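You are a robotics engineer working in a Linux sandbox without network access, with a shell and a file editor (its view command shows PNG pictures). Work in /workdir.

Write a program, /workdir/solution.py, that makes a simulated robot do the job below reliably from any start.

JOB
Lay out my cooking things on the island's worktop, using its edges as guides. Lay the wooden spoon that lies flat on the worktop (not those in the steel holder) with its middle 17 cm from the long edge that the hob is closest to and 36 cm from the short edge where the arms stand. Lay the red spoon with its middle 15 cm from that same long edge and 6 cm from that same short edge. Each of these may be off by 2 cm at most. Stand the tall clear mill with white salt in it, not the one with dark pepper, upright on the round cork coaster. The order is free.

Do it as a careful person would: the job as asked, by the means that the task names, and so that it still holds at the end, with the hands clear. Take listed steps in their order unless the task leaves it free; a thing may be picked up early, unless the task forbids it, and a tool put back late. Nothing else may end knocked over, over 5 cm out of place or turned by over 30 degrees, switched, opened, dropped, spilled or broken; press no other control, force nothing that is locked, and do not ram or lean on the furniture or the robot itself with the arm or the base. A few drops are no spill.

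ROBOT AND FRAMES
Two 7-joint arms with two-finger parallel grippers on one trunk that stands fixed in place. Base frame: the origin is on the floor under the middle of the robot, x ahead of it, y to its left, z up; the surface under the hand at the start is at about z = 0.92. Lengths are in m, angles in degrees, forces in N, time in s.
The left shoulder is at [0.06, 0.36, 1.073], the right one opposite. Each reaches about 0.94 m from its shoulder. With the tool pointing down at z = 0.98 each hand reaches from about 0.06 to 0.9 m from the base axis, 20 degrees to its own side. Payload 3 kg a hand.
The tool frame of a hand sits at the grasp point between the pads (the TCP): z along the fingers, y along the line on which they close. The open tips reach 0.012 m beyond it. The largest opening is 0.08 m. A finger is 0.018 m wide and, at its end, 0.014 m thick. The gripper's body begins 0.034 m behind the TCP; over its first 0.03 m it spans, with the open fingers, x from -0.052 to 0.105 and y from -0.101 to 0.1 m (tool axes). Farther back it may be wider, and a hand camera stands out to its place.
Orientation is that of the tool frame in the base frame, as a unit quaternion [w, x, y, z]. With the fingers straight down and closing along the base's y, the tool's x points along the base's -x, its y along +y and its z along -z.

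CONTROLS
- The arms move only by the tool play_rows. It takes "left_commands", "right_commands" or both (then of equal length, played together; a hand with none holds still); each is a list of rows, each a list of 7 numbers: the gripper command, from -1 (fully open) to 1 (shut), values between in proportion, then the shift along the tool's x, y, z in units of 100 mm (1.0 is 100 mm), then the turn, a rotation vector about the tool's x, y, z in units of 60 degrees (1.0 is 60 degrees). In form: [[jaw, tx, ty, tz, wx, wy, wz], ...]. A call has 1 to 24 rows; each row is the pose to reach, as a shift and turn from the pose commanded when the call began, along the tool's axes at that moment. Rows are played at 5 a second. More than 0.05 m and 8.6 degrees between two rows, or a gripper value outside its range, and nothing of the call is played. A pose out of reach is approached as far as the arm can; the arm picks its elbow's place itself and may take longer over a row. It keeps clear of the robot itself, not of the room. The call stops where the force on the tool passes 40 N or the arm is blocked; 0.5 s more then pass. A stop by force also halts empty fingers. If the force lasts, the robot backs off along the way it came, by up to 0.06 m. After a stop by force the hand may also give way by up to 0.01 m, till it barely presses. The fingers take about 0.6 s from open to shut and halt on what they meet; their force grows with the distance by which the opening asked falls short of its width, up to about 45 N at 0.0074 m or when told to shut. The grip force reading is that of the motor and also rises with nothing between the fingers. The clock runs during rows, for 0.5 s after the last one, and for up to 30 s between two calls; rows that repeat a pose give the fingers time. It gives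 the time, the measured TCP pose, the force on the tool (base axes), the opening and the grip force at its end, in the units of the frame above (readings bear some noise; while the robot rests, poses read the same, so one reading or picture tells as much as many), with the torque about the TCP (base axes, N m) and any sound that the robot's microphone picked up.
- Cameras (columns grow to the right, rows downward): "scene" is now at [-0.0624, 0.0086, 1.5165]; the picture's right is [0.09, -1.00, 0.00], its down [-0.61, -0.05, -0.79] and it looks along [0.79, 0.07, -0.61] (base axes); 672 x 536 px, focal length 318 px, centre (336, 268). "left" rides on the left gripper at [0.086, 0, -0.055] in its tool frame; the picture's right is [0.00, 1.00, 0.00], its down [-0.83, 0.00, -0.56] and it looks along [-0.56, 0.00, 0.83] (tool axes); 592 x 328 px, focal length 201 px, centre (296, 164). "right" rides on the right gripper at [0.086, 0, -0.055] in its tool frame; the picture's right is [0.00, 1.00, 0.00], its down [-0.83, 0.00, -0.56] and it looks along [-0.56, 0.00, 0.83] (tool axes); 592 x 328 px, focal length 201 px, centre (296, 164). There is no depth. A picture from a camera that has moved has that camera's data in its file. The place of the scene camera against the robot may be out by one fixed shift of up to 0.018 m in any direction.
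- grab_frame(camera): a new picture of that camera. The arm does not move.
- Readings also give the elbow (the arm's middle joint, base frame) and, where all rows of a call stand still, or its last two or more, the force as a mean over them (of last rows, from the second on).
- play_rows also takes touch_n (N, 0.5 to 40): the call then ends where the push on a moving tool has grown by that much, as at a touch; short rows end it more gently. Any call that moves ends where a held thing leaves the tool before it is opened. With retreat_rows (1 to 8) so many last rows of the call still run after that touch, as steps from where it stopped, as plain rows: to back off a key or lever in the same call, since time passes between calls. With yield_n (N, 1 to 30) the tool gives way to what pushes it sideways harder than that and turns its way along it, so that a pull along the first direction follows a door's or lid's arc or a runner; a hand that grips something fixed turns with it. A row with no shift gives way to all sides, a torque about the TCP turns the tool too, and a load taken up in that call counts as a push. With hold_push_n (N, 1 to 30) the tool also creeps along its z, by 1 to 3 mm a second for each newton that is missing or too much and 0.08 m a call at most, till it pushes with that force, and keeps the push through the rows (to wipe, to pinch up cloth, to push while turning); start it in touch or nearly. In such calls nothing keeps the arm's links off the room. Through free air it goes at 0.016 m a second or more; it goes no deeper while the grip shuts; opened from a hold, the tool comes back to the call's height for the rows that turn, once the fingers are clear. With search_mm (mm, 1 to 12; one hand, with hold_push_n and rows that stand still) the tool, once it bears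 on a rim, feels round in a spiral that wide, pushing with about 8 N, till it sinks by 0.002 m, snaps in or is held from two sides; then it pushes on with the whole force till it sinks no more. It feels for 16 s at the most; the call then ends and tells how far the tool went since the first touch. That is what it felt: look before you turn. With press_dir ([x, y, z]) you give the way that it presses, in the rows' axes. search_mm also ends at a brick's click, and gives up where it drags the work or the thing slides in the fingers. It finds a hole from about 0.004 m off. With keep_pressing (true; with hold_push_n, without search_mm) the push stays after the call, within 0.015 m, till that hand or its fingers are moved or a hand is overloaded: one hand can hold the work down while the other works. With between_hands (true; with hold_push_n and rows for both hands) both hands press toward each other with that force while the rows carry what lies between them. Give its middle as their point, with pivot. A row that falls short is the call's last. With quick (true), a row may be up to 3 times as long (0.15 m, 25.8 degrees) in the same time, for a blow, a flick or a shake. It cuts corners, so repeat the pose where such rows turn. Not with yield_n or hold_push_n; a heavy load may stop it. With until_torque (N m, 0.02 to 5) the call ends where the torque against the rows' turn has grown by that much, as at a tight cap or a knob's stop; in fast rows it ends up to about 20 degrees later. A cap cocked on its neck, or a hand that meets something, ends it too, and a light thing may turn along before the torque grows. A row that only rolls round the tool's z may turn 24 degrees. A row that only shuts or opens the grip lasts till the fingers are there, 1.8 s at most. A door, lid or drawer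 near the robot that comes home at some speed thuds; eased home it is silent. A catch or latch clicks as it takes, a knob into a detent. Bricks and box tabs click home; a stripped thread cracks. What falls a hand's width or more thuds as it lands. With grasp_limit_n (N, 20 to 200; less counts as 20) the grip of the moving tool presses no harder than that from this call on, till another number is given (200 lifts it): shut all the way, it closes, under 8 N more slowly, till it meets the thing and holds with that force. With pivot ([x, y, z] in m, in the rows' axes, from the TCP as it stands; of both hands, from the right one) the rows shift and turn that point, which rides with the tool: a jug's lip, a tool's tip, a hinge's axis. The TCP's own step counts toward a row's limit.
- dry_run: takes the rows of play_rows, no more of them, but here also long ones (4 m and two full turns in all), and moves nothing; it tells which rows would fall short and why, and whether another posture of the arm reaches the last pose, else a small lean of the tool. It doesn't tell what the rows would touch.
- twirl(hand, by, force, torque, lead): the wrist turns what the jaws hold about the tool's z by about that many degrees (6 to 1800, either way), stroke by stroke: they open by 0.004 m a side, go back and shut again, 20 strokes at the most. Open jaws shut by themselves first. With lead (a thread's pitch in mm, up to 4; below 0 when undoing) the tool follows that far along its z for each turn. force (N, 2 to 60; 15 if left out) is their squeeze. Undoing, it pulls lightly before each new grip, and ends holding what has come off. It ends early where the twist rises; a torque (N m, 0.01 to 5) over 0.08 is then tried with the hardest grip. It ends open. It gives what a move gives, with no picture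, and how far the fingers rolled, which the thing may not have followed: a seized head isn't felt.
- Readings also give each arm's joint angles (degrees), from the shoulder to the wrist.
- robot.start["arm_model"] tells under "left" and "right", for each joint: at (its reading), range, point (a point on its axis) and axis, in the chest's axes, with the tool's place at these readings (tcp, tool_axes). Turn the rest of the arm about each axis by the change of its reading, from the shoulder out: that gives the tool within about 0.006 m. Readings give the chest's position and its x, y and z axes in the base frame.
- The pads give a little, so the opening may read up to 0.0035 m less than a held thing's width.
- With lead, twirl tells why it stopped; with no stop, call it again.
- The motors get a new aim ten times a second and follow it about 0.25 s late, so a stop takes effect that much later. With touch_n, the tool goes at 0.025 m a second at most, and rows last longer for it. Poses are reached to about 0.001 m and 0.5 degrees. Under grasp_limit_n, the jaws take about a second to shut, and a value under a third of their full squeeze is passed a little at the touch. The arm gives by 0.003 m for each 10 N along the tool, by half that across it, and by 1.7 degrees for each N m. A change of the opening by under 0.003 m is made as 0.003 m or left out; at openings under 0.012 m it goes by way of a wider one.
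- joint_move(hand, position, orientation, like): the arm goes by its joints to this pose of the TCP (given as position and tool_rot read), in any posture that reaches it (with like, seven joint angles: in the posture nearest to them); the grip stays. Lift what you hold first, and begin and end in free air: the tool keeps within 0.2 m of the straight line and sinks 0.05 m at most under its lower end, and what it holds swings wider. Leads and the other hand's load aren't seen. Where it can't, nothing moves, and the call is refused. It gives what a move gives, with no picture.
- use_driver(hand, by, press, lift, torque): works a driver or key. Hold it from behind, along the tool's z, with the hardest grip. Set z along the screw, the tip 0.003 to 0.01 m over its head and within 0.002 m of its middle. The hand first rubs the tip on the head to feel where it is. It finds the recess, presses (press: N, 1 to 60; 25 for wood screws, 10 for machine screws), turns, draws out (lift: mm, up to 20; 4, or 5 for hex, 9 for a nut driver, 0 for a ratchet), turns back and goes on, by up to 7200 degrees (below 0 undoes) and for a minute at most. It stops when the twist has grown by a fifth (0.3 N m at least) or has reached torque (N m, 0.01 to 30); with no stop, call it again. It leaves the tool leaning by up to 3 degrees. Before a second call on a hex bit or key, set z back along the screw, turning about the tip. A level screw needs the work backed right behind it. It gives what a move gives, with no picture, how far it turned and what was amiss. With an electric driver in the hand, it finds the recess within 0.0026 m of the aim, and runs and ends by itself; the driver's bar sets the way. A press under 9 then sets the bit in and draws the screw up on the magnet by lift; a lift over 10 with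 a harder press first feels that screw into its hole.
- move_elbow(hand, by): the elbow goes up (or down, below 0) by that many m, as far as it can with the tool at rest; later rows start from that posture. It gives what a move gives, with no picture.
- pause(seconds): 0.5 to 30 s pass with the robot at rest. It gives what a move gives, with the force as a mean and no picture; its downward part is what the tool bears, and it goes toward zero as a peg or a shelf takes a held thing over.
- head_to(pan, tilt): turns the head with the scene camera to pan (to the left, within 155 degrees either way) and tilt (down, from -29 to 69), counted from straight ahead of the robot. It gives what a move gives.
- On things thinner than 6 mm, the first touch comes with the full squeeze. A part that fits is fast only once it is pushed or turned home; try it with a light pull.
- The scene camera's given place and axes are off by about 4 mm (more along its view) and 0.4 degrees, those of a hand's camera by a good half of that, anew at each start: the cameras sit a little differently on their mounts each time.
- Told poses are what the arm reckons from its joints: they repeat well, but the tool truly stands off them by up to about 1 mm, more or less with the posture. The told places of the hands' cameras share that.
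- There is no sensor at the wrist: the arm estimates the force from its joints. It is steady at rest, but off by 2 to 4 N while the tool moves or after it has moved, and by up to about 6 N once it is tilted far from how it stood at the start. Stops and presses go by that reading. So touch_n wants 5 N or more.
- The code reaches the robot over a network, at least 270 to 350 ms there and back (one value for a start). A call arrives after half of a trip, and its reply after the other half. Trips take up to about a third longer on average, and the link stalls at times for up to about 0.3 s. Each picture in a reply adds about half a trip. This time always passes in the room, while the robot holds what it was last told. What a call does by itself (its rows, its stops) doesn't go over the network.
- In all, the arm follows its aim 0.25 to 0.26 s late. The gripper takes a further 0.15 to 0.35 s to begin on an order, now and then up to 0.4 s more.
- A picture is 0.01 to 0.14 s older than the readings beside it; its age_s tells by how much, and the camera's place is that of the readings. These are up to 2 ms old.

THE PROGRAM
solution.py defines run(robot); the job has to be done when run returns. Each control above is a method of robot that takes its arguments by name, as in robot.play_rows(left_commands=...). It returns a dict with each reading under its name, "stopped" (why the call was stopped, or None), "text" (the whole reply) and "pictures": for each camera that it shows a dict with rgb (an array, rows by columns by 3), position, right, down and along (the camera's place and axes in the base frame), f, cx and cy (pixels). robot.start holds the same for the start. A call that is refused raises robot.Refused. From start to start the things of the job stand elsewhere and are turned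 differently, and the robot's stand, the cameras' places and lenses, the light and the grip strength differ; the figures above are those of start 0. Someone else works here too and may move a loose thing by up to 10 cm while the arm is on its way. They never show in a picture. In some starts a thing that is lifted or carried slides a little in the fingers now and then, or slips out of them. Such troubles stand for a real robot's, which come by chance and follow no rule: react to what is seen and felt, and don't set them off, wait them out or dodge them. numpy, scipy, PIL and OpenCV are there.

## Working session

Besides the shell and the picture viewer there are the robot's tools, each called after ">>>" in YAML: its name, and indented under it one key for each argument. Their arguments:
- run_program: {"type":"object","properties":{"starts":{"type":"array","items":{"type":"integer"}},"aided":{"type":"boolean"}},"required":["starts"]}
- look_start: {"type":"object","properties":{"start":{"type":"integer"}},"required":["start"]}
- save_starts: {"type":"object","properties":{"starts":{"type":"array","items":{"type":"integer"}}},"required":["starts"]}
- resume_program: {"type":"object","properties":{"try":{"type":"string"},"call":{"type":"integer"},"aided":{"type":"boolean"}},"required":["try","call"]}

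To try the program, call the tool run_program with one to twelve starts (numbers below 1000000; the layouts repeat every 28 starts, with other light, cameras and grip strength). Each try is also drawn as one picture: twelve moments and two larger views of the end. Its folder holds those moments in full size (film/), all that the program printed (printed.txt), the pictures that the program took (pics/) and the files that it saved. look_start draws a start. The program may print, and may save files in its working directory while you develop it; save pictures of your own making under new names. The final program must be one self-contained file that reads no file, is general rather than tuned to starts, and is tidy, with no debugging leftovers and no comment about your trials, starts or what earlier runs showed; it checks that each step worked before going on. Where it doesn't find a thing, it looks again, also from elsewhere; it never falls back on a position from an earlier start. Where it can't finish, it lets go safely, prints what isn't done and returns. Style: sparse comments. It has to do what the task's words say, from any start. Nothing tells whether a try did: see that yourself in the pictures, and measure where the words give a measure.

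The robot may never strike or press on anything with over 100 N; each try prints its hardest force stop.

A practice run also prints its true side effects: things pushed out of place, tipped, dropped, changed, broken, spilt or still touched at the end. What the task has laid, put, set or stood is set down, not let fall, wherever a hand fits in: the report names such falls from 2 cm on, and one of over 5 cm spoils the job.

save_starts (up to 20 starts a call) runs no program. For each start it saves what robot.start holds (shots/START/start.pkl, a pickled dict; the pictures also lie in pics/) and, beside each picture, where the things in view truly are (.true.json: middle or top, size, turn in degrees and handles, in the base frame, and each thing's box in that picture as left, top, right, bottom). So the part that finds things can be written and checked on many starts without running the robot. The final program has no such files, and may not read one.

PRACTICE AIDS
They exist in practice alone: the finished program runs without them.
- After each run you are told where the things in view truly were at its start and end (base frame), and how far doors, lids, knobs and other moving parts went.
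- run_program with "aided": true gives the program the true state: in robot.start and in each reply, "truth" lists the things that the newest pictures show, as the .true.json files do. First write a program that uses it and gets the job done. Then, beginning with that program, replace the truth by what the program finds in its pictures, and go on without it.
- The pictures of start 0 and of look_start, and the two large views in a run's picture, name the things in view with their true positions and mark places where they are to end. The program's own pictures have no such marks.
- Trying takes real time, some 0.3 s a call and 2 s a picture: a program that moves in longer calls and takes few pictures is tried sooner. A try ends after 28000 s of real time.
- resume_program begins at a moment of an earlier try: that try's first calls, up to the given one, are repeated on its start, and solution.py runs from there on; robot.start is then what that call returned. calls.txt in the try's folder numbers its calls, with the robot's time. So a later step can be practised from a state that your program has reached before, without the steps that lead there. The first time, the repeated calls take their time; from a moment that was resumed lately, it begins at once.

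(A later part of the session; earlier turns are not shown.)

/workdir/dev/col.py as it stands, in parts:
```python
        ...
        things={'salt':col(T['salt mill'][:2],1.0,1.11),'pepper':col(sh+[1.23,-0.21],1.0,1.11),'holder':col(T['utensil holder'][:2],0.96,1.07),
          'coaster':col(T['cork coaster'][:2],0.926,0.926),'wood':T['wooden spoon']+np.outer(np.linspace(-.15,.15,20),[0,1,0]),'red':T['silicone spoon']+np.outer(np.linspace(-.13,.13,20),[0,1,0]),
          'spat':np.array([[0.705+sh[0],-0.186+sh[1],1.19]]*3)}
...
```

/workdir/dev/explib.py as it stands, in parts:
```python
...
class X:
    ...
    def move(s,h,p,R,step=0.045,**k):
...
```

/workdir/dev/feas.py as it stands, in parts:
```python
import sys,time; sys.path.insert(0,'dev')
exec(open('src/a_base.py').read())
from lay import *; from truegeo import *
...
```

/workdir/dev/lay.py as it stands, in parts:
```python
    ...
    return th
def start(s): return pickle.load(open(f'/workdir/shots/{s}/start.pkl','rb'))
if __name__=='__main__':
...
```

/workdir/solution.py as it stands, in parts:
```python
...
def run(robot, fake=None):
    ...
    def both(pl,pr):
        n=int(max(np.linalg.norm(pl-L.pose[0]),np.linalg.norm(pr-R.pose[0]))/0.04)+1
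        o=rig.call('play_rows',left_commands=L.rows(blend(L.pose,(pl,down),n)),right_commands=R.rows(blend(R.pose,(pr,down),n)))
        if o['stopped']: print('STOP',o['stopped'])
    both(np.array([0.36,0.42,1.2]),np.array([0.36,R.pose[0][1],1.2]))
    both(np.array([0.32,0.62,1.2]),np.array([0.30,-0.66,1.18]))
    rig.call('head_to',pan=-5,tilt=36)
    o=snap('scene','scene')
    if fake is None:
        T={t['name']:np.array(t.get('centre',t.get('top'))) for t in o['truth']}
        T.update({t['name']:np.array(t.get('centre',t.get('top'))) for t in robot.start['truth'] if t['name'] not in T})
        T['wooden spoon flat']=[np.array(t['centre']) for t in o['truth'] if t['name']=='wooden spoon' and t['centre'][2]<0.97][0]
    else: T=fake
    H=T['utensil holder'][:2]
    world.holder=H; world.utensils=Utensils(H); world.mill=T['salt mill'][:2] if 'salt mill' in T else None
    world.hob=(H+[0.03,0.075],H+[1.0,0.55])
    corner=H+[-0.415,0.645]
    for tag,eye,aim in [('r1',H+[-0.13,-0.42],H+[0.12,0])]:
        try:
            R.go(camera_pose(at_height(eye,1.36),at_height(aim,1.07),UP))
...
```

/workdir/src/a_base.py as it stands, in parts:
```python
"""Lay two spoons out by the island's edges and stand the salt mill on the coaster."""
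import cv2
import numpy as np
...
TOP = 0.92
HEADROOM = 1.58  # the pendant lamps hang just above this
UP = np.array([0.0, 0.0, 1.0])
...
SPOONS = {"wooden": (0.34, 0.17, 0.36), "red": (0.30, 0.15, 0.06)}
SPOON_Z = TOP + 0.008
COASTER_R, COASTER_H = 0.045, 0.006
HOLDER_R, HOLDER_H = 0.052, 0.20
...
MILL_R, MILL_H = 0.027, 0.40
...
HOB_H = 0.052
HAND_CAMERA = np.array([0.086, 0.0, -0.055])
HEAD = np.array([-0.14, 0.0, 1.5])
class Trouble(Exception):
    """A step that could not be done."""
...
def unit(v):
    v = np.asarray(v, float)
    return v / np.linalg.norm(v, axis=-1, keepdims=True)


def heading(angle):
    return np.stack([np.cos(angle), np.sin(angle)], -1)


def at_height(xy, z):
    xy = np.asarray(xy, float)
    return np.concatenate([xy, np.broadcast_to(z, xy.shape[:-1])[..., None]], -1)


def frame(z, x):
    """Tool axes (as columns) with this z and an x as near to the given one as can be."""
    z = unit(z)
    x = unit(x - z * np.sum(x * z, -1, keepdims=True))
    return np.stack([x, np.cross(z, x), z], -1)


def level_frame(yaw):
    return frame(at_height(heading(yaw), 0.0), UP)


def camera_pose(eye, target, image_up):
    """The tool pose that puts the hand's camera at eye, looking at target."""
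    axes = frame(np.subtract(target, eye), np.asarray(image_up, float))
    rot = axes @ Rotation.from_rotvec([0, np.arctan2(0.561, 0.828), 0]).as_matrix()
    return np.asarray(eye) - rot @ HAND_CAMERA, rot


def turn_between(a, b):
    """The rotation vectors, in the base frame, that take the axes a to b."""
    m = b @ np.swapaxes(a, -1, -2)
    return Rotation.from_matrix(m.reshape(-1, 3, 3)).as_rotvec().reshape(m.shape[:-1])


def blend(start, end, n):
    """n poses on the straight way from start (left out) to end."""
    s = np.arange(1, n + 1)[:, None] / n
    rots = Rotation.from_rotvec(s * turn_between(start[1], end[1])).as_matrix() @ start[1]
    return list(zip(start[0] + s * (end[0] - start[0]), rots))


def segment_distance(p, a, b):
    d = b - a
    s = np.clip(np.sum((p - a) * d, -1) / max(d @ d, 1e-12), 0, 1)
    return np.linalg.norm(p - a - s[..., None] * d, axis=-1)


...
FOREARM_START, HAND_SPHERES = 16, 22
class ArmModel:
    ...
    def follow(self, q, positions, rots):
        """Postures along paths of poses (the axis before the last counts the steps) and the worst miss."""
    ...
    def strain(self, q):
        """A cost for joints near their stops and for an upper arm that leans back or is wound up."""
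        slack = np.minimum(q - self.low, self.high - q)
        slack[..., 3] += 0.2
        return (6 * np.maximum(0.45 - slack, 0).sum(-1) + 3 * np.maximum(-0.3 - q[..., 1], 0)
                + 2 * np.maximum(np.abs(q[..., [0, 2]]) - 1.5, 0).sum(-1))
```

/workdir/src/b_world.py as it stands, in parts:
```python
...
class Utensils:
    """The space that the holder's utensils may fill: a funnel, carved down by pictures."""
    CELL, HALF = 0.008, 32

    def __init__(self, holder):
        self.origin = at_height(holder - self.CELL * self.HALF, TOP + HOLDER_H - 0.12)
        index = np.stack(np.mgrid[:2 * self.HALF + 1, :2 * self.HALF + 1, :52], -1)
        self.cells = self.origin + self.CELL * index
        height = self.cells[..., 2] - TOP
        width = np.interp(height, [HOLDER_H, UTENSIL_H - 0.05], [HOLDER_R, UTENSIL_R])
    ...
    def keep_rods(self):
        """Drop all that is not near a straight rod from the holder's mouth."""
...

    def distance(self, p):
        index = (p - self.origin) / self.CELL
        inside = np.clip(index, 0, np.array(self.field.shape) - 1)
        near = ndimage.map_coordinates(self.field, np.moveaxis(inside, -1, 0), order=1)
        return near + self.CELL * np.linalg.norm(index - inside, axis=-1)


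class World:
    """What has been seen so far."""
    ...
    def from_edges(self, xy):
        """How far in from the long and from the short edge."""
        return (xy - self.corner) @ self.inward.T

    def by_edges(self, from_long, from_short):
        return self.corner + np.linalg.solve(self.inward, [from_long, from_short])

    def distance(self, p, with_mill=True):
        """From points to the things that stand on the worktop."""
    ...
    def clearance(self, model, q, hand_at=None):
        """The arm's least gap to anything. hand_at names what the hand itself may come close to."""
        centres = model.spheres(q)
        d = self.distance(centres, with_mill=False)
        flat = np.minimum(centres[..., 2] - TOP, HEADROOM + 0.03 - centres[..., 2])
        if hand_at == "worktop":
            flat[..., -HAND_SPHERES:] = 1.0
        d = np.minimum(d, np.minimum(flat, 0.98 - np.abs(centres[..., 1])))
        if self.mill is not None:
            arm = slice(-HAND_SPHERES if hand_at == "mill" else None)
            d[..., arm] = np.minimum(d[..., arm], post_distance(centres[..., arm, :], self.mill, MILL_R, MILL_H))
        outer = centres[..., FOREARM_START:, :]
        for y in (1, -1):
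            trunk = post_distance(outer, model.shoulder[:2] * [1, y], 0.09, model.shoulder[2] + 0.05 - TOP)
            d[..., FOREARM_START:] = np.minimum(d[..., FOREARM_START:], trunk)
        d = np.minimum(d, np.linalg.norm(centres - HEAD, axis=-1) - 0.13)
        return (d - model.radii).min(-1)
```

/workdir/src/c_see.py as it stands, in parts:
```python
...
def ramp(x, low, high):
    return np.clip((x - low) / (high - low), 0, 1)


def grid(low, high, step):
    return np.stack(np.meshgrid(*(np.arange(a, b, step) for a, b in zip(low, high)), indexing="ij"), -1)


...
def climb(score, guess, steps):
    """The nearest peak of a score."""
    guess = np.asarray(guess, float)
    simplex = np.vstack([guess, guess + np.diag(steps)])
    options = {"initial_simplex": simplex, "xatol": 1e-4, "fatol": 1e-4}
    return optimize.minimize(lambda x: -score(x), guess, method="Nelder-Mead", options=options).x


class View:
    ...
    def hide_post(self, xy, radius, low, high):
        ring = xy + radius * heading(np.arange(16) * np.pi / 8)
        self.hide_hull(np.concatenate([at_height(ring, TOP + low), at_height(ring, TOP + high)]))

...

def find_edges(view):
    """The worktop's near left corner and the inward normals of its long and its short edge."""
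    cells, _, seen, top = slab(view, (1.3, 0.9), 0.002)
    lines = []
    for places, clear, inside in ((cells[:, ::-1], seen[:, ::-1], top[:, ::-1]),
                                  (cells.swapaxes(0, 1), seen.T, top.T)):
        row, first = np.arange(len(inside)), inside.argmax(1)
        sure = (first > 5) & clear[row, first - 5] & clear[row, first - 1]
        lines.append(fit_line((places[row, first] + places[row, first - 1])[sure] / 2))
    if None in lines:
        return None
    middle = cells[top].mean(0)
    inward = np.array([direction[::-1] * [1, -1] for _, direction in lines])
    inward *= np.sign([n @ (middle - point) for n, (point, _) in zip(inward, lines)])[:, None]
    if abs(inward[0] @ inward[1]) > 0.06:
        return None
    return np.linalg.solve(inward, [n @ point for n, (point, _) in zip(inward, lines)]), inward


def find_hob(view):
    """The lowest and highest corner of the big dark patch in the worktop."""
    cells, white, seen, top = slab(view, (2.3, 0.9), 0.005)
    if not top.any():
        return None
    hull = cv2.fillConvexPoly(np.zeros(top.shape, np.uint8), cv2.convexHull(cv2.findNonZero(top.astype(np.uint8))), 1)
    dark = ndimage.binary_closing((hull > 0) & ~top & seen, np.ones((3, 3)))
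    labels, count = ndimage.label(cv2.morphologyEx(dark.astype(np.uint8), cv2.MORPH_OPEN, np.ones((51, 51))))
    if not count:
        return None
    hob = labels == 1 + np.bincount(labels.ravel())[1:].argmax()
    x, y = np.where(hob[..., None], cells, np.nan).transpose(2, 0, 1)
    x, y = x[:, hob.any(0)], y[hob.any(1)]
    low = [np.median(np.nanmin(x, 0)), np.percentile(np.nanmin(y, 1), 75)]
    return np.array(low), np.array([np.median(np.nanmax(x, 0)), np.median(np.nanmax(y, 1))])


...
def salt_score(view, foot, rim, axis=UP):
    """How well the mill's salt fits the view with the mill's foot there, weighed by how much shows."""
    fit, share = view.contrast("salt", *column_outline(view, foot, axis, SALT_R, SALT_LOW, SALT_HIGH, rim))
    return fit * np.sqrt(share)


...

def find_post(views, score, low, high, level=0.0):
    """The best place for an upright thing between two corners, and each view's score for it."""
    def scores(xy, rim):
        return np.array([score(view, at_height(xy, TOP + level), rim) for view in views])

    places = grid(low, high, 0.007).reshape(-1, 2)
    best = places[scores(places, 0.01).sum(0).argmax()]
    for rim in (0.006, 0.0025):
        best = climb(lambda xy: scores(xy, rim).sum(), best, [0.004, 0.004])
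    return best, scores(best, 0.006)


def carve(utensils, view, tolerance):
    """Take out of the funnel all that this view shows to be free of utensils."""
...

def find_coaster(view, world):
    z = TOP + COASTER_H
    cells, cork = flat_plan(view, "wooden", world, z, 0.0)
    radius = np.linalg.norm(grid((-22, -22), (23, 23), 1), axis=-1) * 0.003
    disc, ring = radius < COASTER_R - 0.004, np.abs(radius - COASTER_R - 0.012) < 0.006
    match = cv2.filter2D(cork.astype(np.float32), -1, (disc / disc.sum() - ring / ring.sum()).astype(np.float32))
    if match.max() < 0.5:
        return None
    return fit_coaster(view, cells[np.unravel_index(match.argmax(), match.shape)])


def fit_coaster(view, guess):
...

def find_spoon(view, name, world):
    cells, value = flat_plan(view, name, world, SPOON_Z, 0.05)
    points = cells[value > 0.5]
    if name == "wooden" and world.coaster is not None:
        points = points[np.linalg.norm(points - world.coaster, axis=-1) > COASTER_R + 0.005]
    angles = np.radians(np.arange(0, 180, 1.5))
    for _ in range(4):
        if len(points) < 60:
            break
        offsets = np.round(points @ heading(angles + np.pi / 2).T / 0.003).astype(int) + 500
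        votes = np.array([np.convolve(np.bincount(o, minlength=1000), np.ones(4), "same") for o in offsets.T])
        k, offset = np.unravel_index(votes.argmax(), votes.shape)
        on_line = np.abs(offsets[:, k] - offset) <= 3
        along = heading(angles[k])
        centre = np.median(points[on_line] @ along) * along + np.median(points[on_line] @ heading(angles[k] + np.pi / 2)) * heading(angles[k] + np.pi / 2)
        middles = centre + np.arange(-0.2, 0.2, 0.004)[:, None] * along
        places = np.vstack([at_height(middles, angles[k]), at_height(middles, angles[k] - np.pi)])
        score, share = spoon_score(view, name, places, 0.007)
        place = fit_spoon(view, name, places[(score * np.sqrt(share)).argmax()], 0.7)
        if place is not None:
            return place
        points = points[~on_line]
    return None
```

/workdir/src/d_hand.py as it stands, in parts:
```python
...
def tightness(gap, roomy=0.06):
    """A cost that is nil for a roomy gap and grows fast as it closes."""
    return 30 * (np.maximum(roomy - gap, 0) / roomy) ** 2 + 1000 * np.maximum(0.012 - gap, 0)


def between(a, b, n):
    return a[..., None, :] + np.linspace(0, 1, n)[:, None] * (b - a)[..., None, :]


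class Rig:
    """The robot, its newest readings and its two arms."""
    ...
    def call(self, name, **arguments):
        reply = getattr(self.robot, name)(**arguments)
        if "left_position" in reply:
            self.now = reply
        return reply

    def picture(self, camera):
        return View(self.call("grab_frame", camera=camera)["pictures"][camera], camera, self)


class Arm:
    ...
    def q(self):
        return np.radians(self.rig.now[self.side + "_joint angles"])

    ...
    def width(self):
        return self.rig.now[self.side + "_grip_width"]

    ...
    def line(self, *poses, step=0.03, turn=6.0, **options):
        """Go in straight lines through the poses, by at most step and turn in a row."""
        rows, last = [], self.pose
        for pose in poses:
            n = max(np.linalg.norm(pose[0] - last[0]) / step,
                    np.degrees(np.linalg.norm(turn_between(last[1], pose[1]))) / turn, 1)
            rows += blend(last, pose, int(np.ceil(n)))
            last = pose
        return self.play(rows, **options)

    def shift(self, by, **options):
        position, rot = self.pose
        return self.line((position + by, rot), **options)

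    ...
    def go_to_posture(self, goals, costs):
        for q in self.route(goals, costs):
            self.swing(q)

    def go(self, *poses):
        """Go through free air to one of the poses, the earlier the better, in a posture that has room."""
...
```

```bash
cd /workdir; python3 - <<'E'
s=open('src/a_base.py').read()
old=s[s.index('def blend('):s.index('def segment_distance')]
new='''def rotation(vectors):
    vectors = np.asarray(vectors, float)
    return Rotation.from_rotvec(vectors.reshape(-1, 3)).as_matrix().reshape(vectors.shape + (3,))


def blend(start, end, n):
    """n positions and n sets of axes on the straight way from the pose start (left out) to end."""
    s = np.arange(1, n + 1)[:, None] / n
    rots = rotation(s * turn_between(start[1], end[1])[..., None, :]) @ start[1][..., None, :, :]
    return start[0][..., None, :] + s * (end[0] - start[0])[..., None, :], rots


def legs(poses, counts):
    """The same through several poses, with so many steps on each leg."""
    positions, rots = zip(*(blend(a, b, n) for a, b, n in zip(poses, poses[1:], counts)))
    return np.concatenate(positions, -2), np.concatenate(rots, -3)


'''
s=s.replace(old,new)
s=s.replace("rot = axes @ Rotation.from_rotvec([0, np.arctan2(0.561, 0.828), 0]).as_matrix()","rot = axes @ rotation([0, np.arctan2(0.561, 0.828), 0])")
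s=s.replace('''SPOON_Z = TOP + 0.008
''','''SPOON_Z, BOWL_R = TOP + 0.008, 0.024
''')
s=s.replace('''HAND_CAMERA =''','''TIP, FINGER = 0.012, 0.014
HAND_CAMERA =''')
open('src/a_base.py','w').write(s)

s=open('src/d_hand.py').read()
s=s.replace("rows += blend(last, pose, int(np.ceil(n)))","rows += zip(*blend(last, pose, int(np.ceil(n))))")
s=s.replace('''    def shift(self''','''    def move(self, *poses, **options):
        stopped = self.line(*poses, **options)
        if stopped:
            raise Trouble(f"the {self.side} arm was stopped: {stopped}")

    def shift(self''')
open('src/d_hand.py','w').write(s)

s=open('src/c_see.py').read()
s=s.replace("def find_spoon(view, name, world):","def find_spoon(view, name, world, least_share=0.7):")
s=s.replace("places[(score * np.sqrt(share)).argmax()], 0.7)","places[(score * np.sqrt(share)).argmax()], least_share)")
open('src/c_see.py','w').write(s)

s=open('src/b_world.py').read()
s=s.replace('''    def distance(self, p):
        index''','''    def distance(self, p):
        index''')
open('src/b_world.py','w').write(s)
E
cat > src/e_look.py <<'E'


# ---------------------------------------------------------------- looking round

class Scout:
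    """Takes the pictures and keeps the world up to date."""

    def __init__(self, rig):
        self.rig, self.world = rig, rig.world
        self.head_error = np.zeros(3)
        self.mill_views = []

    def look(self, camera):
        view = self.rig.picture(camera)
        if camera == "scene":
            view.eye += self.head_error
        if self.world.holder is not None:
            view.hide_post(self.world.holder, HOLDER_R + 0.004, 0, HOLDER_H)
        return view

    def arms_aside(self):
        left, right = self.rig.left, self.rig.right
        down = frame(-UP, np.array([-1.0, 0, 0]))
        for goals in (((0.36, 0.42, 1.2), (0.36, right.pose[0][1], 1.2)), ((0.32, 0.62, 1.2), (0.30, -0.66, 1.18))):
            count = 1 + int(max(np.linalg.norm(g - arm.pose[0]) for g, arm in zip(goals, (left, right))) / 0.04)
            rows = {arm.side + "_commands": arm.rows(zip(*blend(arm.pose, (np.array(g), down), count)))
                    for g, arm in zip(goals, (left, right))}
            if self.rig.call("play_rows", **rows)["stopped"]:
                raise Trouble("the arms were stopped on their way aside")

    def beside_holder(self, arm, turn=0.0):
        """Bring a hand's camera to its own side of the holder."""
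        holder = self.world.holder
        offset = np.array([-0.02, 0.42] if arm.side == "left" else [-0.13, -0.42])
        offset = rotation([0, 0, turn])[:2, :2] @ offset
        target = at_height(holder + [0.1, 0], TOP + 0.15)
        arm.go(*(camera_pose(at_height(holder + offset + [d, 0], TOP + 0.44), target, UP) for d in (0, -0.06)))

    def survey(self):
        """Find what stands on the worktop: the hob, the holder with its utensils, and the mill."""
        world = self.world
        self.arms_aside()
        for pan, tilt in ((-5, 36), (-20, 30), (10, 42)):
            self.rig.call("head_to", pan=pan, tilt=tilt)
            front = self.look("scene")
            rough, score = find_post([front], holder_score, (0.45, -0.7), (1.1, 0.3))
            hob = find_hob(front)
            if score[0] > 0.45 and hob is not None:
                break
        else:
            raise Trouble("the hob and the utensil holder cannot be made out")
        world.hob, world.holder, world.utensils = hob, rough, Utensils(rough)
        sides = []
        for arm in (self.rig.right, self.rig.left):
            self.beside_holder(arm)
            sides.append(arm.look())
        world.holder, _ = find_post(sides, holder_score, rough - 0.07, rough + 0.07)
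        error, sight = at_height(world.holder - rough, 0), unit(at_height(rough, TOP + HOLDER_H) - front.eye)
        self.head_error = error - sight * (sight @ error)
        front.eye += self.head_error
        low, high = find_hob(front) or hob
        world.hob, world.utensils = (low - [0.015, 0], high), Utensils(world.holder)
        views = [front] + sides
        for view in views:
            view.hide_post(world.holder, HOLDER_R + 0.004, 0, HOLDER_H)
        self.spot_mill(views)
        for view, tolerance in zip(views, (0.012, 0.008, 0.008)):
            view = copy.deepcopy(view)
            if world.mill is not None:
                view.hide_post(world.mill, MILL_R + 0.01, 0, MILL_H)
            carve(world.utensils, view, tolerance)
        world.utensils.keep_rods()

    def spot_mill(self, views):
        """Take the mill to stand where at least two of the views agree."""
        place, scores = find_post(views, salt_score, (0.28, -0.85), (1.15, 0.15))
        if np.sort(scores)[-2] < 0.35:
            return False
        self.world.mill, self.mill_views = place, [v for v, score in zip(views, scores) if score > 0.35]
        return True

    def find_mill(self):
        views = [self.look("scene")]
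        for turn in (0.0, 0.45):
            for arm in (self.rig.right, self.rig.left):
                self.beside_holder(arm, turn * arm.model.sign)
                views.append(self.look(arm.side))
                if self.spot_mill(views):
                    return
        raise Trouble("the salt mill is not to be seen standing")

    def mill_in_place(self):
        """Check from the right hand that the mill is still there, and sharpen its place."""
        world, view = self.world, self.look("right")
        place, score = find_post([view], salt_score, world.mill - 0.13, world.mill + 0.13)
        if score[0] < 0.4 or np.linalg.norm(place - world.mill) > 0.015:
            if score[0] > 0.4:
                world.mill = place
            self.mill_views = []
            return False
        self.mill_views = self.mill_views[-3:] + [view]
        world.mill, _ = find_post(self.mill_views + [view], salt_score, place - 0.015, place + 0.015)
        return True

    def flat_things(self):
        """From above, find the worktop's edges, the spoons and the coaster."""
        world = self.world
        if world.corner is None:
            world.corner, world.inward = find_edges(self.look("scene")) or (None, None)
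        if world.corner is None:
            world.corner, world.inward = np.array([world.hob[0][0] - 0.4, world.hob[1][1] + 0.1]), np.array([[0, -1.0], [1.0, 0]])
        found = {}
        for from_long, from_short in ((0.3, 0.08), (0.24, 0.14), (0.4, 0.2)):
            target = at_height(world.by_edges(from_long, from_short), TOP)
            self.rig.left.go(*(camera_pose(target + [0.025 + dx, dy, 0.48], target, [1, 0, 0])
                               for dx, dy in ((0, 0), (0.04, 0), (0.04, 0.08), (0.06, 0.16))))
            view = self.look("left")
            edges = find_edges(view)
            if edges is not None and "edges" not in found:
                world.corner, world.inward = found["edges"] = edges
            coaster = find_coaster(view, world)
            if coaster is not None:
                world.coaster = coaster
            for name in SPOONS:
                if found.get(name) is None:
                    found[name] = find_spoon(view, name, world)
            if "edges" in found and all(found[name] is not None for name in SPOONS):
                break
        world.spoons = {name: found[name] for name in SPOONS if found[name] is not None}
        if "edges" not in found:
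            raise Trouble("the worktop's edges cannot be made out")

    def watch(self, place):
        """Post the left camera where it sees a place on the worktop and what stands on it."""
        target = at_height(place, TOP + 0.09)
        self.rig.left.go(*(camera_pose(target + offset, target, UP)
                           for offset in ([0.03, 0.33, 0.26], [0.1, 0.33, 0.28], [-0.06, 0.38, 0.3])))

    def coaster(self):
        """Find the coaster anew; it stays where it was last seen if it is in no view."""
        for camera in ("left", "scene", "right"):
            place = find_coaster(self.look(camera), self.world)
            if place is not None:
                self.world.coaster = place
                return True
        return False
E
cat > src/f_spoons.py <<'E'


# ---------------------------------------------------------------- the spoons

SPOON_OPENING, SPOON_TOLERANCE = 0.032, 0.008


def spoon_points(name, place):
    """Points along a spoon, handle first, and half its width at each."""
    reach = np.linspace(-0.5, 0.5, 24) * (SPOONS[name][0] - 0.02)
    points = place[..., None, :2] + reach[:, None] * heading(place[..., 2])[..., None, :]
    return points, np.where(reach > reach[-1] - 0.075, BOWL_R, 0.008)


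def handle_pose(place, offset, lean, flip, depth):
    """The tool pose whose tips pass the handle's axis by depth; lean tips the hand about the spoon."""
    along = at_height(heading(place[..., 2]), 0.0)
    rot = rotation(lean[..., None] * along) @ frame(np.broadcast_to(-UP, along.shape), flip[..., None] * along)
    handle = at_height(place[..., :2], TOP + 0.007) + offset[..., None] * along
    return handle + (depth - TIP)[..., None] * rot[..., 2], rot


def raised(pose, by):
    return pose[0] + by * UP, pose[1]


class Spoons:
    def __init__(self, rig, scout):
        self.arm, self.world, self.scout = rig.left, rig.world, scout

    def goal(self, name, from_long=None, from_short=None):
        """The place asked for, or another one, lying along the short edge."""
        middle = self.world.by_edges(from_long or SPOONS[name][1], from_short or SPOONS[name][2])
        x, y = self.world.inward[1]
        along = np.arctan2(x, -y)
        now = self.world.spoons[name][2]
        return np.array([*middle, now + (along - now + np.pi / 2) % np.pi - np.pi / 2])

    def miss(self, name):
        if name not in self.world.spoons:
            return np.inf
        return np.linalg.norm(self.world.spoons[name][:2] - self.goal(name)[:2])

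    def room(self, name, points):
        """From points on the worktop to the flat things other than this spoon."""
        room = np.full(points.shape[:-1], 1.0)
        if self.world.coaster is not None:
            room = np.linalg.norm(points - self.world.coaster, axis=-1) - COASTER_R
        for other, place in self.world.spoons.items():
            if other != name:
                centres, widths = spoon_points(other, place)
                room = np.minimum(room, (np.linalg.norm(points[..., None, :] - centres, axis=-1) - widths).min(-1))
        return room

    def is_free(self, name, place):
        points, widths = spoon_points(name, place)
        return (self.room(name, points) - widths).min() > 0.012 and self.room(name, place[:2]) > 0.05

    def next_move(self, names):
        """A spoon whose place is free, or else one to put aside first."""
        for name in names:
            if self.is_free(name, self.goal(name)):
                return name, self.goal(name)
        for name in names + [other for other in self.world.spoons if other not in names]:
            for from_short in (0.21, 0.17, 0.25):
                aside = self.goal(name, 0.22, from_short)
                if self.is_free(name, aside) and np.linalg.norm(aside[:2] - self.world.spoons[name][:2]) > 0.05:
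                    return name, aside
        raise Trouble("no free place for a spoon")

    def plan(self, name, goal):
        """Choose where to take the handle, how to lean the hand, the way to carry, and the arm's posture."""
        arm, world, start = self.arm, self.world, self.world.spoons[name]
        leans = np.radians([0, 5, 9, 14]) * np.sign(np.sin(start[2]) or 1)
        ways = np.array(list(itertools.product((0.02, 0.045, -0.01, -0.04), leans, leans, (1, -1), (0, 1))))
        offset, lean_from, lean_to, flip, detour = ways.T
        depth = 0.0058 - (SPOON_OPENING / 2 + 0.006) * np.abs(np.sin(lean_from))
        via = (start + goal) / 2
        via = np.where(detour[:, None] > 0, [*world.by_edges(0.25, 0.2), via[2]], via)
        places = [np.broadcast_to(place, via.shape) for place in (start, via, goal)]
        take, middle, put = (handle_pose(place, offset, lean, flip, depth)
                             for place, lean in zip(places, (lean_from, lean_to, lean_to)))
        keys = [raised(take, 0.09), take, raised(take, 0.03), raised(middle, 0.03), raised(put, 0.03), put]
        cost = 15 * np.abs(offset - 0.02) + 8 * np.abs(lean_from) + 3 * np.abs(lean_to) + 0.5 * detour + 0.5 * (flip < 0)
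        for position, rot in (take, put):
            fingers = position[:, None, :2] + np.array([[-1], [1]]) * (SPOON_OPENING + FINGER) / 2 * rot[:, None, :2, 1]
            cost += 20 * ramp(self.room(name, fingers).min(-1), 0.018, 0.004)
            body = grid((-0.03, -0.1), (0.031, 0.101), 0.02).reshape(-1, 2)
            body = position[:, None] + at_height(body, -0.034) @ rot.swapaxes(-1, -2)
            cost += 40 * ramp(world.distance(body).min(-1), 0.011, -0.005)
        points, widths = spoon_points(name, np.concatenate([between(a, b, 6)[:, 1:] for a, b in zip(places, places[1:])], 1))
        cost += 20 * ramp((world.distance(at_height(points, TOP + 0.02)) - widths).min((-1, -2)), 0.012, -0.01)

        pick = np.repeat(np.argsort(cost)[:60], 8)[arm.rig.rng.permutation(480)]
        keys = [(position[pick], rot[pick]) for position, rot in keys]
        q, ok = arm.postures(*keys[0], len(pick))
        postures, miss = arm.model.follow(q, *legs(keys, (2, 1, 4, 4, 1)))
        gap = np.minimum(world.clearance(arm.model, postures, "worktop").min(-1), world.clearance(arm.model, q))
        ok &= (miss < 0.002) & (gap > 0.005)
        if not ok.any():
            raise Trouble(f"no room to take the {name} spoon")
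        cost = cost[pick] + 0.3 * tightness(gap) + arm.model.strain(postures).max(-1)
        best = np.argmin(np.where(ok, cost + 0.5 * np.linalg.norm(q - arm.q, axis=-1), np.inf))
        i = pick[best]
        return q[best], via[i], (offset[i], lean_from[i], lean_to[i], flip[i], depth[i])

    def sight(self, name):
        """Look at the spoon from the hand as it stands; gives how far it is from where it was thought to be."""
        place = find_spoon(self.scout.look("left"), name, self.world, 0.45)
        if place is None:
            raise Trouble(f"the {name} spoon is not where it was")
        old = self.world.spoons[name]
        place[2] = old[2] + (place[2] - old[2] + np.pi) % (2 * np.pi) - np.pi
        self.world.spoons[name] = place
        return np.linalg.norm(place[:2] - old[:2]) + 0.1 * abs(place[2] - old[2])

    def carry(self, name, goal):
        arm = self.arm
        for _ in range(3):
            q, via, (offset, lean_from, lean_to, flip, depth) = self.plan(name, goal)
            arm.go_to_posture(q[None], np.zeros(1))
            if self.sight(name) > 0.02:
                continue
            arm.jaw = 1 - SPOON_OPENING / 0.04
            arm.move(raised(handle_pose(self.world.spoons[name], offset, lean_from, flip, depth), 0.035), step=0.015)
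            if self.sight(name) < 0.02:
                break
            arm.shift(0.06 * UP)
        else:
            raise Trouble(f"the {name} spoon does not stay in its place")

        take = handle_pose(self.world.spoons[name], offset, lean_from, flip, depth)
        arm.move(raised(take, 0.02))
        arm.line(take, step=0.004, touch_n=8)
        if arm.pose[0][2] > take[0][2] + 0.004:
            raise Trouble(f"the fingers met something over the {name} spoon")
        arm.grip(0.0)
        self.check_hold(name)
        put = handle_pose(goal, offset, lean_to, flip, depth)
        arm.move(raised(take, 0.03), step=0.01)
        self.check_hold(name)
        arm.move(raised(handle_pose(via, offset, lean_to, flip, depth), 0.03), raised(put, 0.03), raised(put, 0.015), step=0.02)
        self.check_hold(name)
        arm.line(raised(put, -0.002), step=0.003, touch_n=7)
        self.let_go()

    def check_hold(self, name):
        if not 0.006 < self.arm.width < 0.02:
            raise Trouble(f"the {name} spoon is not in the fingers")

    def let_go(self):
        """Set down what may still be held, open and rise."""
        arm = self.arm
        height = arm.pose[0][2] - TOP - TIP
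        if height > 0.1:
            return
        if arm.jaw > 0.9 and arm.width > 0.004 and height > 0.008:
            arm.shift(-height * UP, step=0.003, touch_n=7)
        arm.shift(0.001 * UP)
        arm.grip(max(SPOON_OPENING, min(arm.width + 0.015, 0.08)))
        arm.shift(0.09 * UP, step=0.02)
        arm.grip(0.08, rows=1)

    def lay_out(self):
        """Move spoons till both are seen in their places; gives those that are not."""
        for turn in range(10):
            self.scout.flat_things()
            wrong = [name for name in SPOONS if self.miss(name) > SPOON_TOLERANCE * (1 + turn / 9)]
            movable = [name for name in wrong if name in self.world.spoons]
            if not movable or turn == 9:
                return wrong
            try:
                self.carry(*self.next_move(movable))
            except Trouble as trouble:
                print("Trying again:", trouble)
                self.let_go()
E
cat > src/g_mill.py <<'E'


# ---------------------------------------------------------------- the mill

MILL_LIFT, STANDOFFS = 0.02, (0.17, 0.10, 0.05)


def side_pose(xy, z, yaw, standoff=0.0):
    """The level hand, that far short of an upright axis."""
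    return at_height(xy - (standoff + 0.001) * heading(yaw), z), level_frame(yaw)


def yaw_of(rot):
    return np.arctan2(rot[1, 2], rot[0, 2])


class Mill:
    def __init__(self, rig, scout):
        self.arm, self.world, self.scout, self.rng = rig.right, rig.world, scout, rig.rng
        self.grip_height = None

    def way_keys(self, way, place, z, yaw):
        """Poses of a carry: away from the mill's place, past the holder, up to the coaster, and back off it."""
        world = self.world
        way = np.moveaxis(way, -1, 0)
        first = place + way[0][..., None] * heading(way[1])
        last = world.coaster - 0.09 * heading(way[6] + way[7])
        middle = (first + last) / 2 + np.stack([way[3], way[4]], -1)
        spots = (place, first, middle, last, world.coaster, world.coaster - 0.09 * heading(way[6]))
        yaws = (yaw, yaw + way[2], (yaw + way[2] + way[6]) / 2 + way[5], way[6], way[6], way[6])
        return [side_pose(np.broadcast_to(xy, first.shape), z + MILL_LIFT, np.broadcast_to(a, way[0].shape))
                for xy, a in zip(spots, yaws)]

    def best_ways(self, q, place, z, yaw, count, rounds):
        """For each grip, the cheapest carry found and its cost."""
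        model, world = self.arm.model, self.world
        spread = np.array([0.05, 0.6, 0.2, 0.05, 0.09, 0.25, 0.3, 0.3])
        best = np.tile([0.09, -2.0, 0.0, 0.0, -0.08, 0.0, 1.4, 0.0], (len(q), 1))
        each = np.arange(len(q))
        for shrink in 0.6 ** np.arange(rounds):
            ways = best[:, None] + shrink * spread * self.rng.normal(size=(len(q), count, 8))
            ways[:, 0] = best
            positions, rots = legs(self.way_keys(ways, place, z[:, None], yaw[:, None]), (5, 7, 7, 2, 2))
            postures, miss = model.follow(np.repeat(q[:, None], count, 1), positions, rots)
            gap = world.clearance(model, postures, "mill")
            column = at_height(positions[..., :-2, None, :2] + np.zeros((8, 1)), TOP + np.linspace(0.02, MILL_H, 8))
            gap[..., :-2] = np.minimum(gap[..., :-2], world.distance(column, with_mill=False).min(-1) - MILL_R)
            edge = world.from_edges(positions[..., :-5, :2]).min((-1, -2))
            cost = (tightness(gap).max(-1) + tightness(gap).mean(-1) + model.strain(postures).max(-1)
                    + 1000 * np.maximum(miss - 0.002, 0) + 100 * np.maximum(0.05 - edge, 0)
                    + 0.5 * np.linalg.norm(np.diff(postures, axis=-2), axis=-1).sum(-1))
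            cost += 1000 * (gap.min(-1) < 0.003)
            best = ways[each, cost.argmin(-1)]
        return best, cost.min(-1)

    def plan(self):
        """The grip's height and heading, the bend of the way in, and the posture where that begins."""
        arm, model, world, count = self.arm, self.arm.model, self.world, 1500
        z, yaw = TOP + self.rng.uniform(0.17, 0.30, count), np.radians(self.rng.uniform(-15, 115, count))
        q, ok = arm.postures(*side_pose(world.mill, z, yaw), count, 35)
        cost = tightness(world.clearance(model, q, "mill")) + model.strain(q) + 12 * np.abs(z - TOP - 0.215)
        if not ok.any():
            raise Trouble("the salt mill is out of reach")
        keep = np.flatnonzero(ok)[np.argsort(cost[ok])[:60]]
        keep, bend = np.repeat(keep, 5), np.tile([0, 0.3, -0.3, 0.6, -0.6], len(keep))
        z, yaw, q, cost = z[keep], yaw[keep], q[keep], cost[keep] + np.abs(bend)
        keys = [side_pose(world.mill, z, yaw)] + self.way_in(z, yaw, bend)[::-1]
        postures, miss = model.follow(q, *legs(keys, (3, 2, 2)))
        gap = np.minimum(world.clearance(model, postures, "mill").min(-1), world.clearance(model, postures[:, -1]))
        cost += tightness(gap) + model.strain(postures).max(-1) + 1000 * (miss > 0.002) + 1000 * (gap < 0.003)
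        keep = np.arange(0, len(cost), 5) + cost.reshape(-1, 5).argmin(-1)
        keep = keep[np.argsort(cost[keep])[:12]]
        cost = cost[keep] + self.best_ways(q[keep], world.mill, z[keep], yaw[keep], 16, 3)[1]
        if cost.min() > 900:
            raise Trouble("no room to take the salt mill")
        best = keep[cost.argmin()]
        return z[best], yaw[best], bend[best], postures[best, -1]

    def way_in(self, z, yaw, bend):
        """The places from which the hand looks at the mill as it comes near."""
        near, rot = side_pose(self.world.mill, z, yaw, STANDOFFS[-1])
        return [(near - at_height((d - STANDOFFS[-1]) * heading(yaw + bend), 0.0), rot) for d in STANDOFFS]

    def approach(self):
        """Bring the open hand up to the mill, looking on the way; gives the pose of the grip."""
        arm = self.arm
        for _ in range(4):
            z, yaw, bend, q = self.plan()
            arm.go_to_posture(q[None], np.zeros(1))
            for stage in range(len(STANDOFFS)):
                if stage:
                    arm.move(self.way_in(z, yaw, bend)[stage], step=0.012)
                if not self.scout.mill_in_place():
                    break
            else:
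                arm.move(self.way_in(z, yaw, bend)[-1])
                return side_pose(self.world.mill, z, yaw)
            self.back_off(0.04 * stage)
            self.scout.find_mill()
        raise Trouble("the salt mill does not stay in its place")

    def back_off(self, distance):
        """Draw the hand back as far as there is room for it."""
        arm = self.arm
        position, rot = arm.pose
        yaw = yaw_of(rot) + np.array([0, 0.3, -0.3, 0.6, -0.6])
        rots = np.broadcast_to(rot, (5, 3, 3))
        clear = position - at_height(min(distance, 0.05) * heading(yaw[[0] * 5]), 0.0)
        keys = [(np.broadcast_to(position, (5, 3)), rots), (clear, rots),
                (clear - at_height(max(distance - 0.05, 0) * heading(yaw), 0.0), rots)]
        postures, miss = arm.model.follow(np.tile(arm.q, (5, 1)), *legs(keys, (2, 3)))
        cost = tightness(self.world.clearance(arm.model, postures, "mill")).sum(-1) + 1000 * miss
        best = np.argmin(cost + np.abs(yaw - yaw[0]))
        arm.line(*((p[best], rot) for p, _ in keys[1:]), step=0.012)

    def check_hold(self):
        if not 0.04 < self.arm.width < 0.062:
            raise Trouble("the salt mill is not in the fingers")

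    def take(self):
        arm = self.arm
        grip = self.approach()
        arm.move(grip, step=0.008)
        self.grip_height = grip[0][2] - TOP
        arm.grip(0.0, rows=4)
        self.check_hold()
        arm.move(raised(grip, MILL_LIFT), step=0.005)
        self.check_hold()

    def in_hand(self):
        """The held mill's foot and axis as the other cameras see them, or as taken if they do not."""
        position, rot = self.arm.pose
        foot = position - self.grip_height * rot[:, 0]
        views = [self.scout.look(camera) for camera in ("left", "scene")]

        def place(x):
            axis = rotation(x[..., :1] * rot[:, 1]) @ rot[:, 0]
            return position + x[..., 2:3] * rot[:, 2] + x[..., 3:] * rot[:, 1] - (self.grip_height + x[..., 1:2]) * axis, axis

        def score(x, rim):
            foot, axis = place(x)
            return sum(salt_score(view, foot, rim, axis) for view in views) - (x[..., 2:] ** 2).sum(-1) * 1000

        guesses = np.pad(grid((-0.4, -0.02), (0.4, 0.05), 0.01).reshape(-1, 2), ((0, 0), (0, 2)))
        fit = guesses[score(guesses, 0.01).argmax()]
        for rim in (0.006, 0.003):
            fit = climb(lambda x: score(x, rim), fit, [0.02, 0.004, 0.003, 0.003])
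        if score(fit, 0.006) < 0.6:
            return foot, rot[:, 0]
        return place(fit * [1, 1, 0, 0])

    def bring(self):
        """Carry the mill till it hangs over the coaster, which is looked for again on the way."""
        arm, world = self.arm, self.world
        for _ in range(4):
            position, rot = arm.pose
            z, yaw = np.array([position[2] - MILL_LIFT]), np.array([yaw_of(rot)])
            place = position[:2] + 0.001 * heading(yaw[0])
            if np.linalg.norm(place - world.coaster) > 0.13:
                ways, cost = self.best_ways(arm.q[None], place, z, yaw, 80, 5)
                if cost[0] > 900:
                    raise Trouble("no free way to the coaster")
                for pose in self.way_keys(ways[0], place, z[0], yaw[0])[1:4]:
                    arm.move(pose, step=0.015, turn=4.0)
                    self.check_hold()
            if not self.scout.coaster():
                raise Trouble("the coaster is not to be seen")
            if np.linalg.norm(arm.pose[0][:2] - world.coaster) < 0.13:
                return
        raise Trouble("the coaster does not stay in its place")

    def stand(self):
        arm, world = self.arm, self.world
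        foot, axis = self.in_hand()
        position, rot = arm.pose
        upright = rotation(np.cross(axis, UP) * (axis @ UP < np.cos(np.radians(1.5))))
        down = at_height(world.coaster, TOP + COASTER_H) + upright @ (position - foot), upright @ rot
        over = raised(down, 0.014)
        arm.move((at_height(position[:2], max(position[2], over[0][2])), down[1]), over, step=0.012, turn=3.0)
        self.check_hold()
        self.lower(0.024)
        world.mill = world.coaster.copy()

    def lower(self, reach):
        if self.arm.shift(-reach * UP, step=0.0015, touch_n=6):
            self.arm.shift(0.0005 * UP)

    def let_go(self):
        """Set the mill down if it is still held, open and draw back."""
        arm = self.arm
        if self.grip_height is not None:
            arm.grip(0.08, rows=4)
            self.back_off(0.13)
        self.grip_height = None

    def stands_on_coaster(self):
        world = self.world
        views = [self.scout.look(camera) for camera in ("left", "scene", "right")]
        place, scores = find_post(views, salt_score, world.coaster - 0.12, world.coaster + 0.12, COASTER_H)
        if np.sort(scores)[-2] < 0.35:
            return False
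        world.mill = place
        for view in views:
            view.hide_post(place, MILL_R + 0.004, 0, MILL_H)
        seen = [spot for spot in (fit_coaster(view, world.coaster) for view in views[:2]) if spot is not None]
        return bool(seen) and np.linalg.norm(place - seen[0]) < 0.014

    def put_on_coaster(self):
        arm, world, scout = self.arm, self.world, self.scout
        for attempt in range(4):
            try:
                if attempt or world.mill is None:
                    scout.find_mill()
                if world.coaster is None and not scout.coaster():
                    raise Trouble("the coaster is not to be seen")
                scout.watch(world.coaster)
                scout.coaster()
                self.take()
                self.bring()
                self.stand()
                self.let_go()
                if self.stands_on_coaster():
                    return True
            except Trouble as trouble:
                print("Trying again:", trouble)
                if self.grip_height is not None and arm.width > 0.04:
                    self.lower(0.05)
                    world.mill = arm.pose[0][:2]
                self.let_go()
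        return False
E
cat > src/h_run.py <<'E'


# ---------------------------------------------------------------- the job

def run(robot):
    rig = Rig(robot, World())
    scout = Scout(rig)
    spoons, mill = Spoons(rig, scout), Mill(rig, scout)
    undone = [f"the {name} spoon" for name in SPOONS] + ["the salt mill"]
    try:
        scout.survey()
        spoons.lay_out()
        mill_done = mill.put_on_coaster()
        undone = [f"the {name} spoon" for name in spoons.lay_out()] + ["the salt mill"] * (not mill_done)
    except (Trouble, robot.Refused) as trouble:
        print("Stopped:", trouble)
    print("Not done: " + ", ".join(undone) if undone else "Done.")
E
sed -i 's/^import cv2$/import copy\nimport itertools\n\nimport cv2/' src/a_base.py
python3 - <<'E'
s=open('/workdir/src/b_world.py').read()
s=s.replace('''        d = self.distance(centres, with_mill=False)
        flat = np.minimum(centres[..., 2] - TOP, HEADROOM + 0.03 - centres[..., 2])
        if hand_at == "worktop":
            flat[..., -HAND_SPHERES:] = 1.0
''','''        low = centres.copy()
        if hand_at == "worktop":
            low[..., -HAND_SPHERES:, 2] = np.maximum(low[..., -HAND_SPHERES:, 2], TOP + 0.15)
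        d = self.distance(low, with_mill=False)
        flat = np.minimum(low[..., 2] - TOP, HEADROOM + 0.03 - low[..., 2])
''').replace("low = centres.copy()","spots = centres.copy()").replace("low[..., -HAND","spots[..., -HAND").replace("self.distance(low,","self.distance(spots,").replace("low[..., 2]","spots[..., 2]")
open('/workdir/src/b_world.py','w').write(s)
E
cat > dev/build.sh <<'E'
#!/bin/bash
cd /workdir; cat src/[a-h]_*.py > solution.py
if [ "$1" = dbg ]; then cat dev/debug_tail.py >> solution.py; fi
python3 -m py_compile solution.py
E
chmod +x dev/build.sh
cat > dev/debug_tail.py <<'E'


import time as _time, pickle as _pickle
np.set_printoptions(precision=3, suppress=True, linewidth=200)
_log = open('dbg.txt', 'w')
def _short(v):
    if isinstance(v, np.ndarray): return np.round(v, 4).tolist() if v.size < 12 else f'arr{v.shape}'
    if isinstance(v, (float, np.floating)): return round(float(v), 4)
    if isinstance(v, (tuple, list)): return [_short(x) for x in v][:8]
    if isinstance(v, (str, int, bool, np.bool_)) or v is None: return v
    return type(v).__name__
def _wrap(owner, name):
    f = owner[name] if isinstance(owner, dict) else getattr(owner, name)
    def g(*a, **k):
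        t = _time.process_time()
        try: r = f(*a, **k)
        except Exception as e:
            print('  !', name, repr(e), file=_log, flush=True); raise
        print(' ', name, [_short(x) for x in a if isinstance(x, (str, float))], '->', _short(r), '%.1fs' % (_time.process_time() - t), file=_log, flush=True)
        return r
    if isinstance(owner, dict): owner[name] = g
    else: setattr(owner, name, g)
for _n in ('find_post', 'find_spoon', 'find_coaster', 'find_edges', 'find_hob'): _wrap(globals(), _n)
for _c, _ns in ((Spoons, ('plan', 'sight', 'next_move', 'miss')), (Mill, ('plan', 'best_ways', 'in_hand', 'stands_on_coaster')), (Scout, ('mill_in_place',))):
    for _n in _ns: _wrap(_c, _n)
_call = Rig.call
_count = [0]
def _logged(self, name, **k):
    r = _call(self, name, **k); _count[0] += 1
    side = 'left' if 'left_commands' in k or k.get('hand') == 'left' else 'right'
    if name == 'grab_frame':
        tr = [(t['name'][:8], t['centre'], t.get('tilt')) for t in r.get('truth') or [] if t['name'] in ('salt mill', 'cork coaster', 'silicone spoon') or t['name'] == 'wooden spoon' and t['centre'][2] < 1.02]
        print(_count[0], 'pic', k['camera'], tr, file=_log, flush=True)
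        _pickle.dump(dict(pic=r['pictures'][k['camera']], cam=k['camera'], truth=r.get('truth'), now={a: b for a, b in self.now.items() if a not in ('pictures', 'truth', 'text')}), open('v%03d.pkl' % _count[0], 'wb'))
    else:
        print(_count[0], name, side, 't', r.get('t'), r[side + '_position'], 'w', r[side + '_grip_width'], 'F', r[side + '_force'], 'q', np.round(r[side + '_joint angles']).astype(int).tolist(), r['stopped'] or '', file=_log, flush=True)
        if 'short' in r['text']: print('   TEXT', [l for l in r['text'].splitlines() if 'short' in l], file=_log, flush=True)
    return r
Rig.call = _logged
_run = run
def run(robot):
    _pickle.dump(dict(robot.start), open('start.pkl', 'wb'))
    _run(robot)
E
dev/build.sh dbg; rm -f dbg.txt; wc -l solution.py
```

```text
1390 solution.py
```

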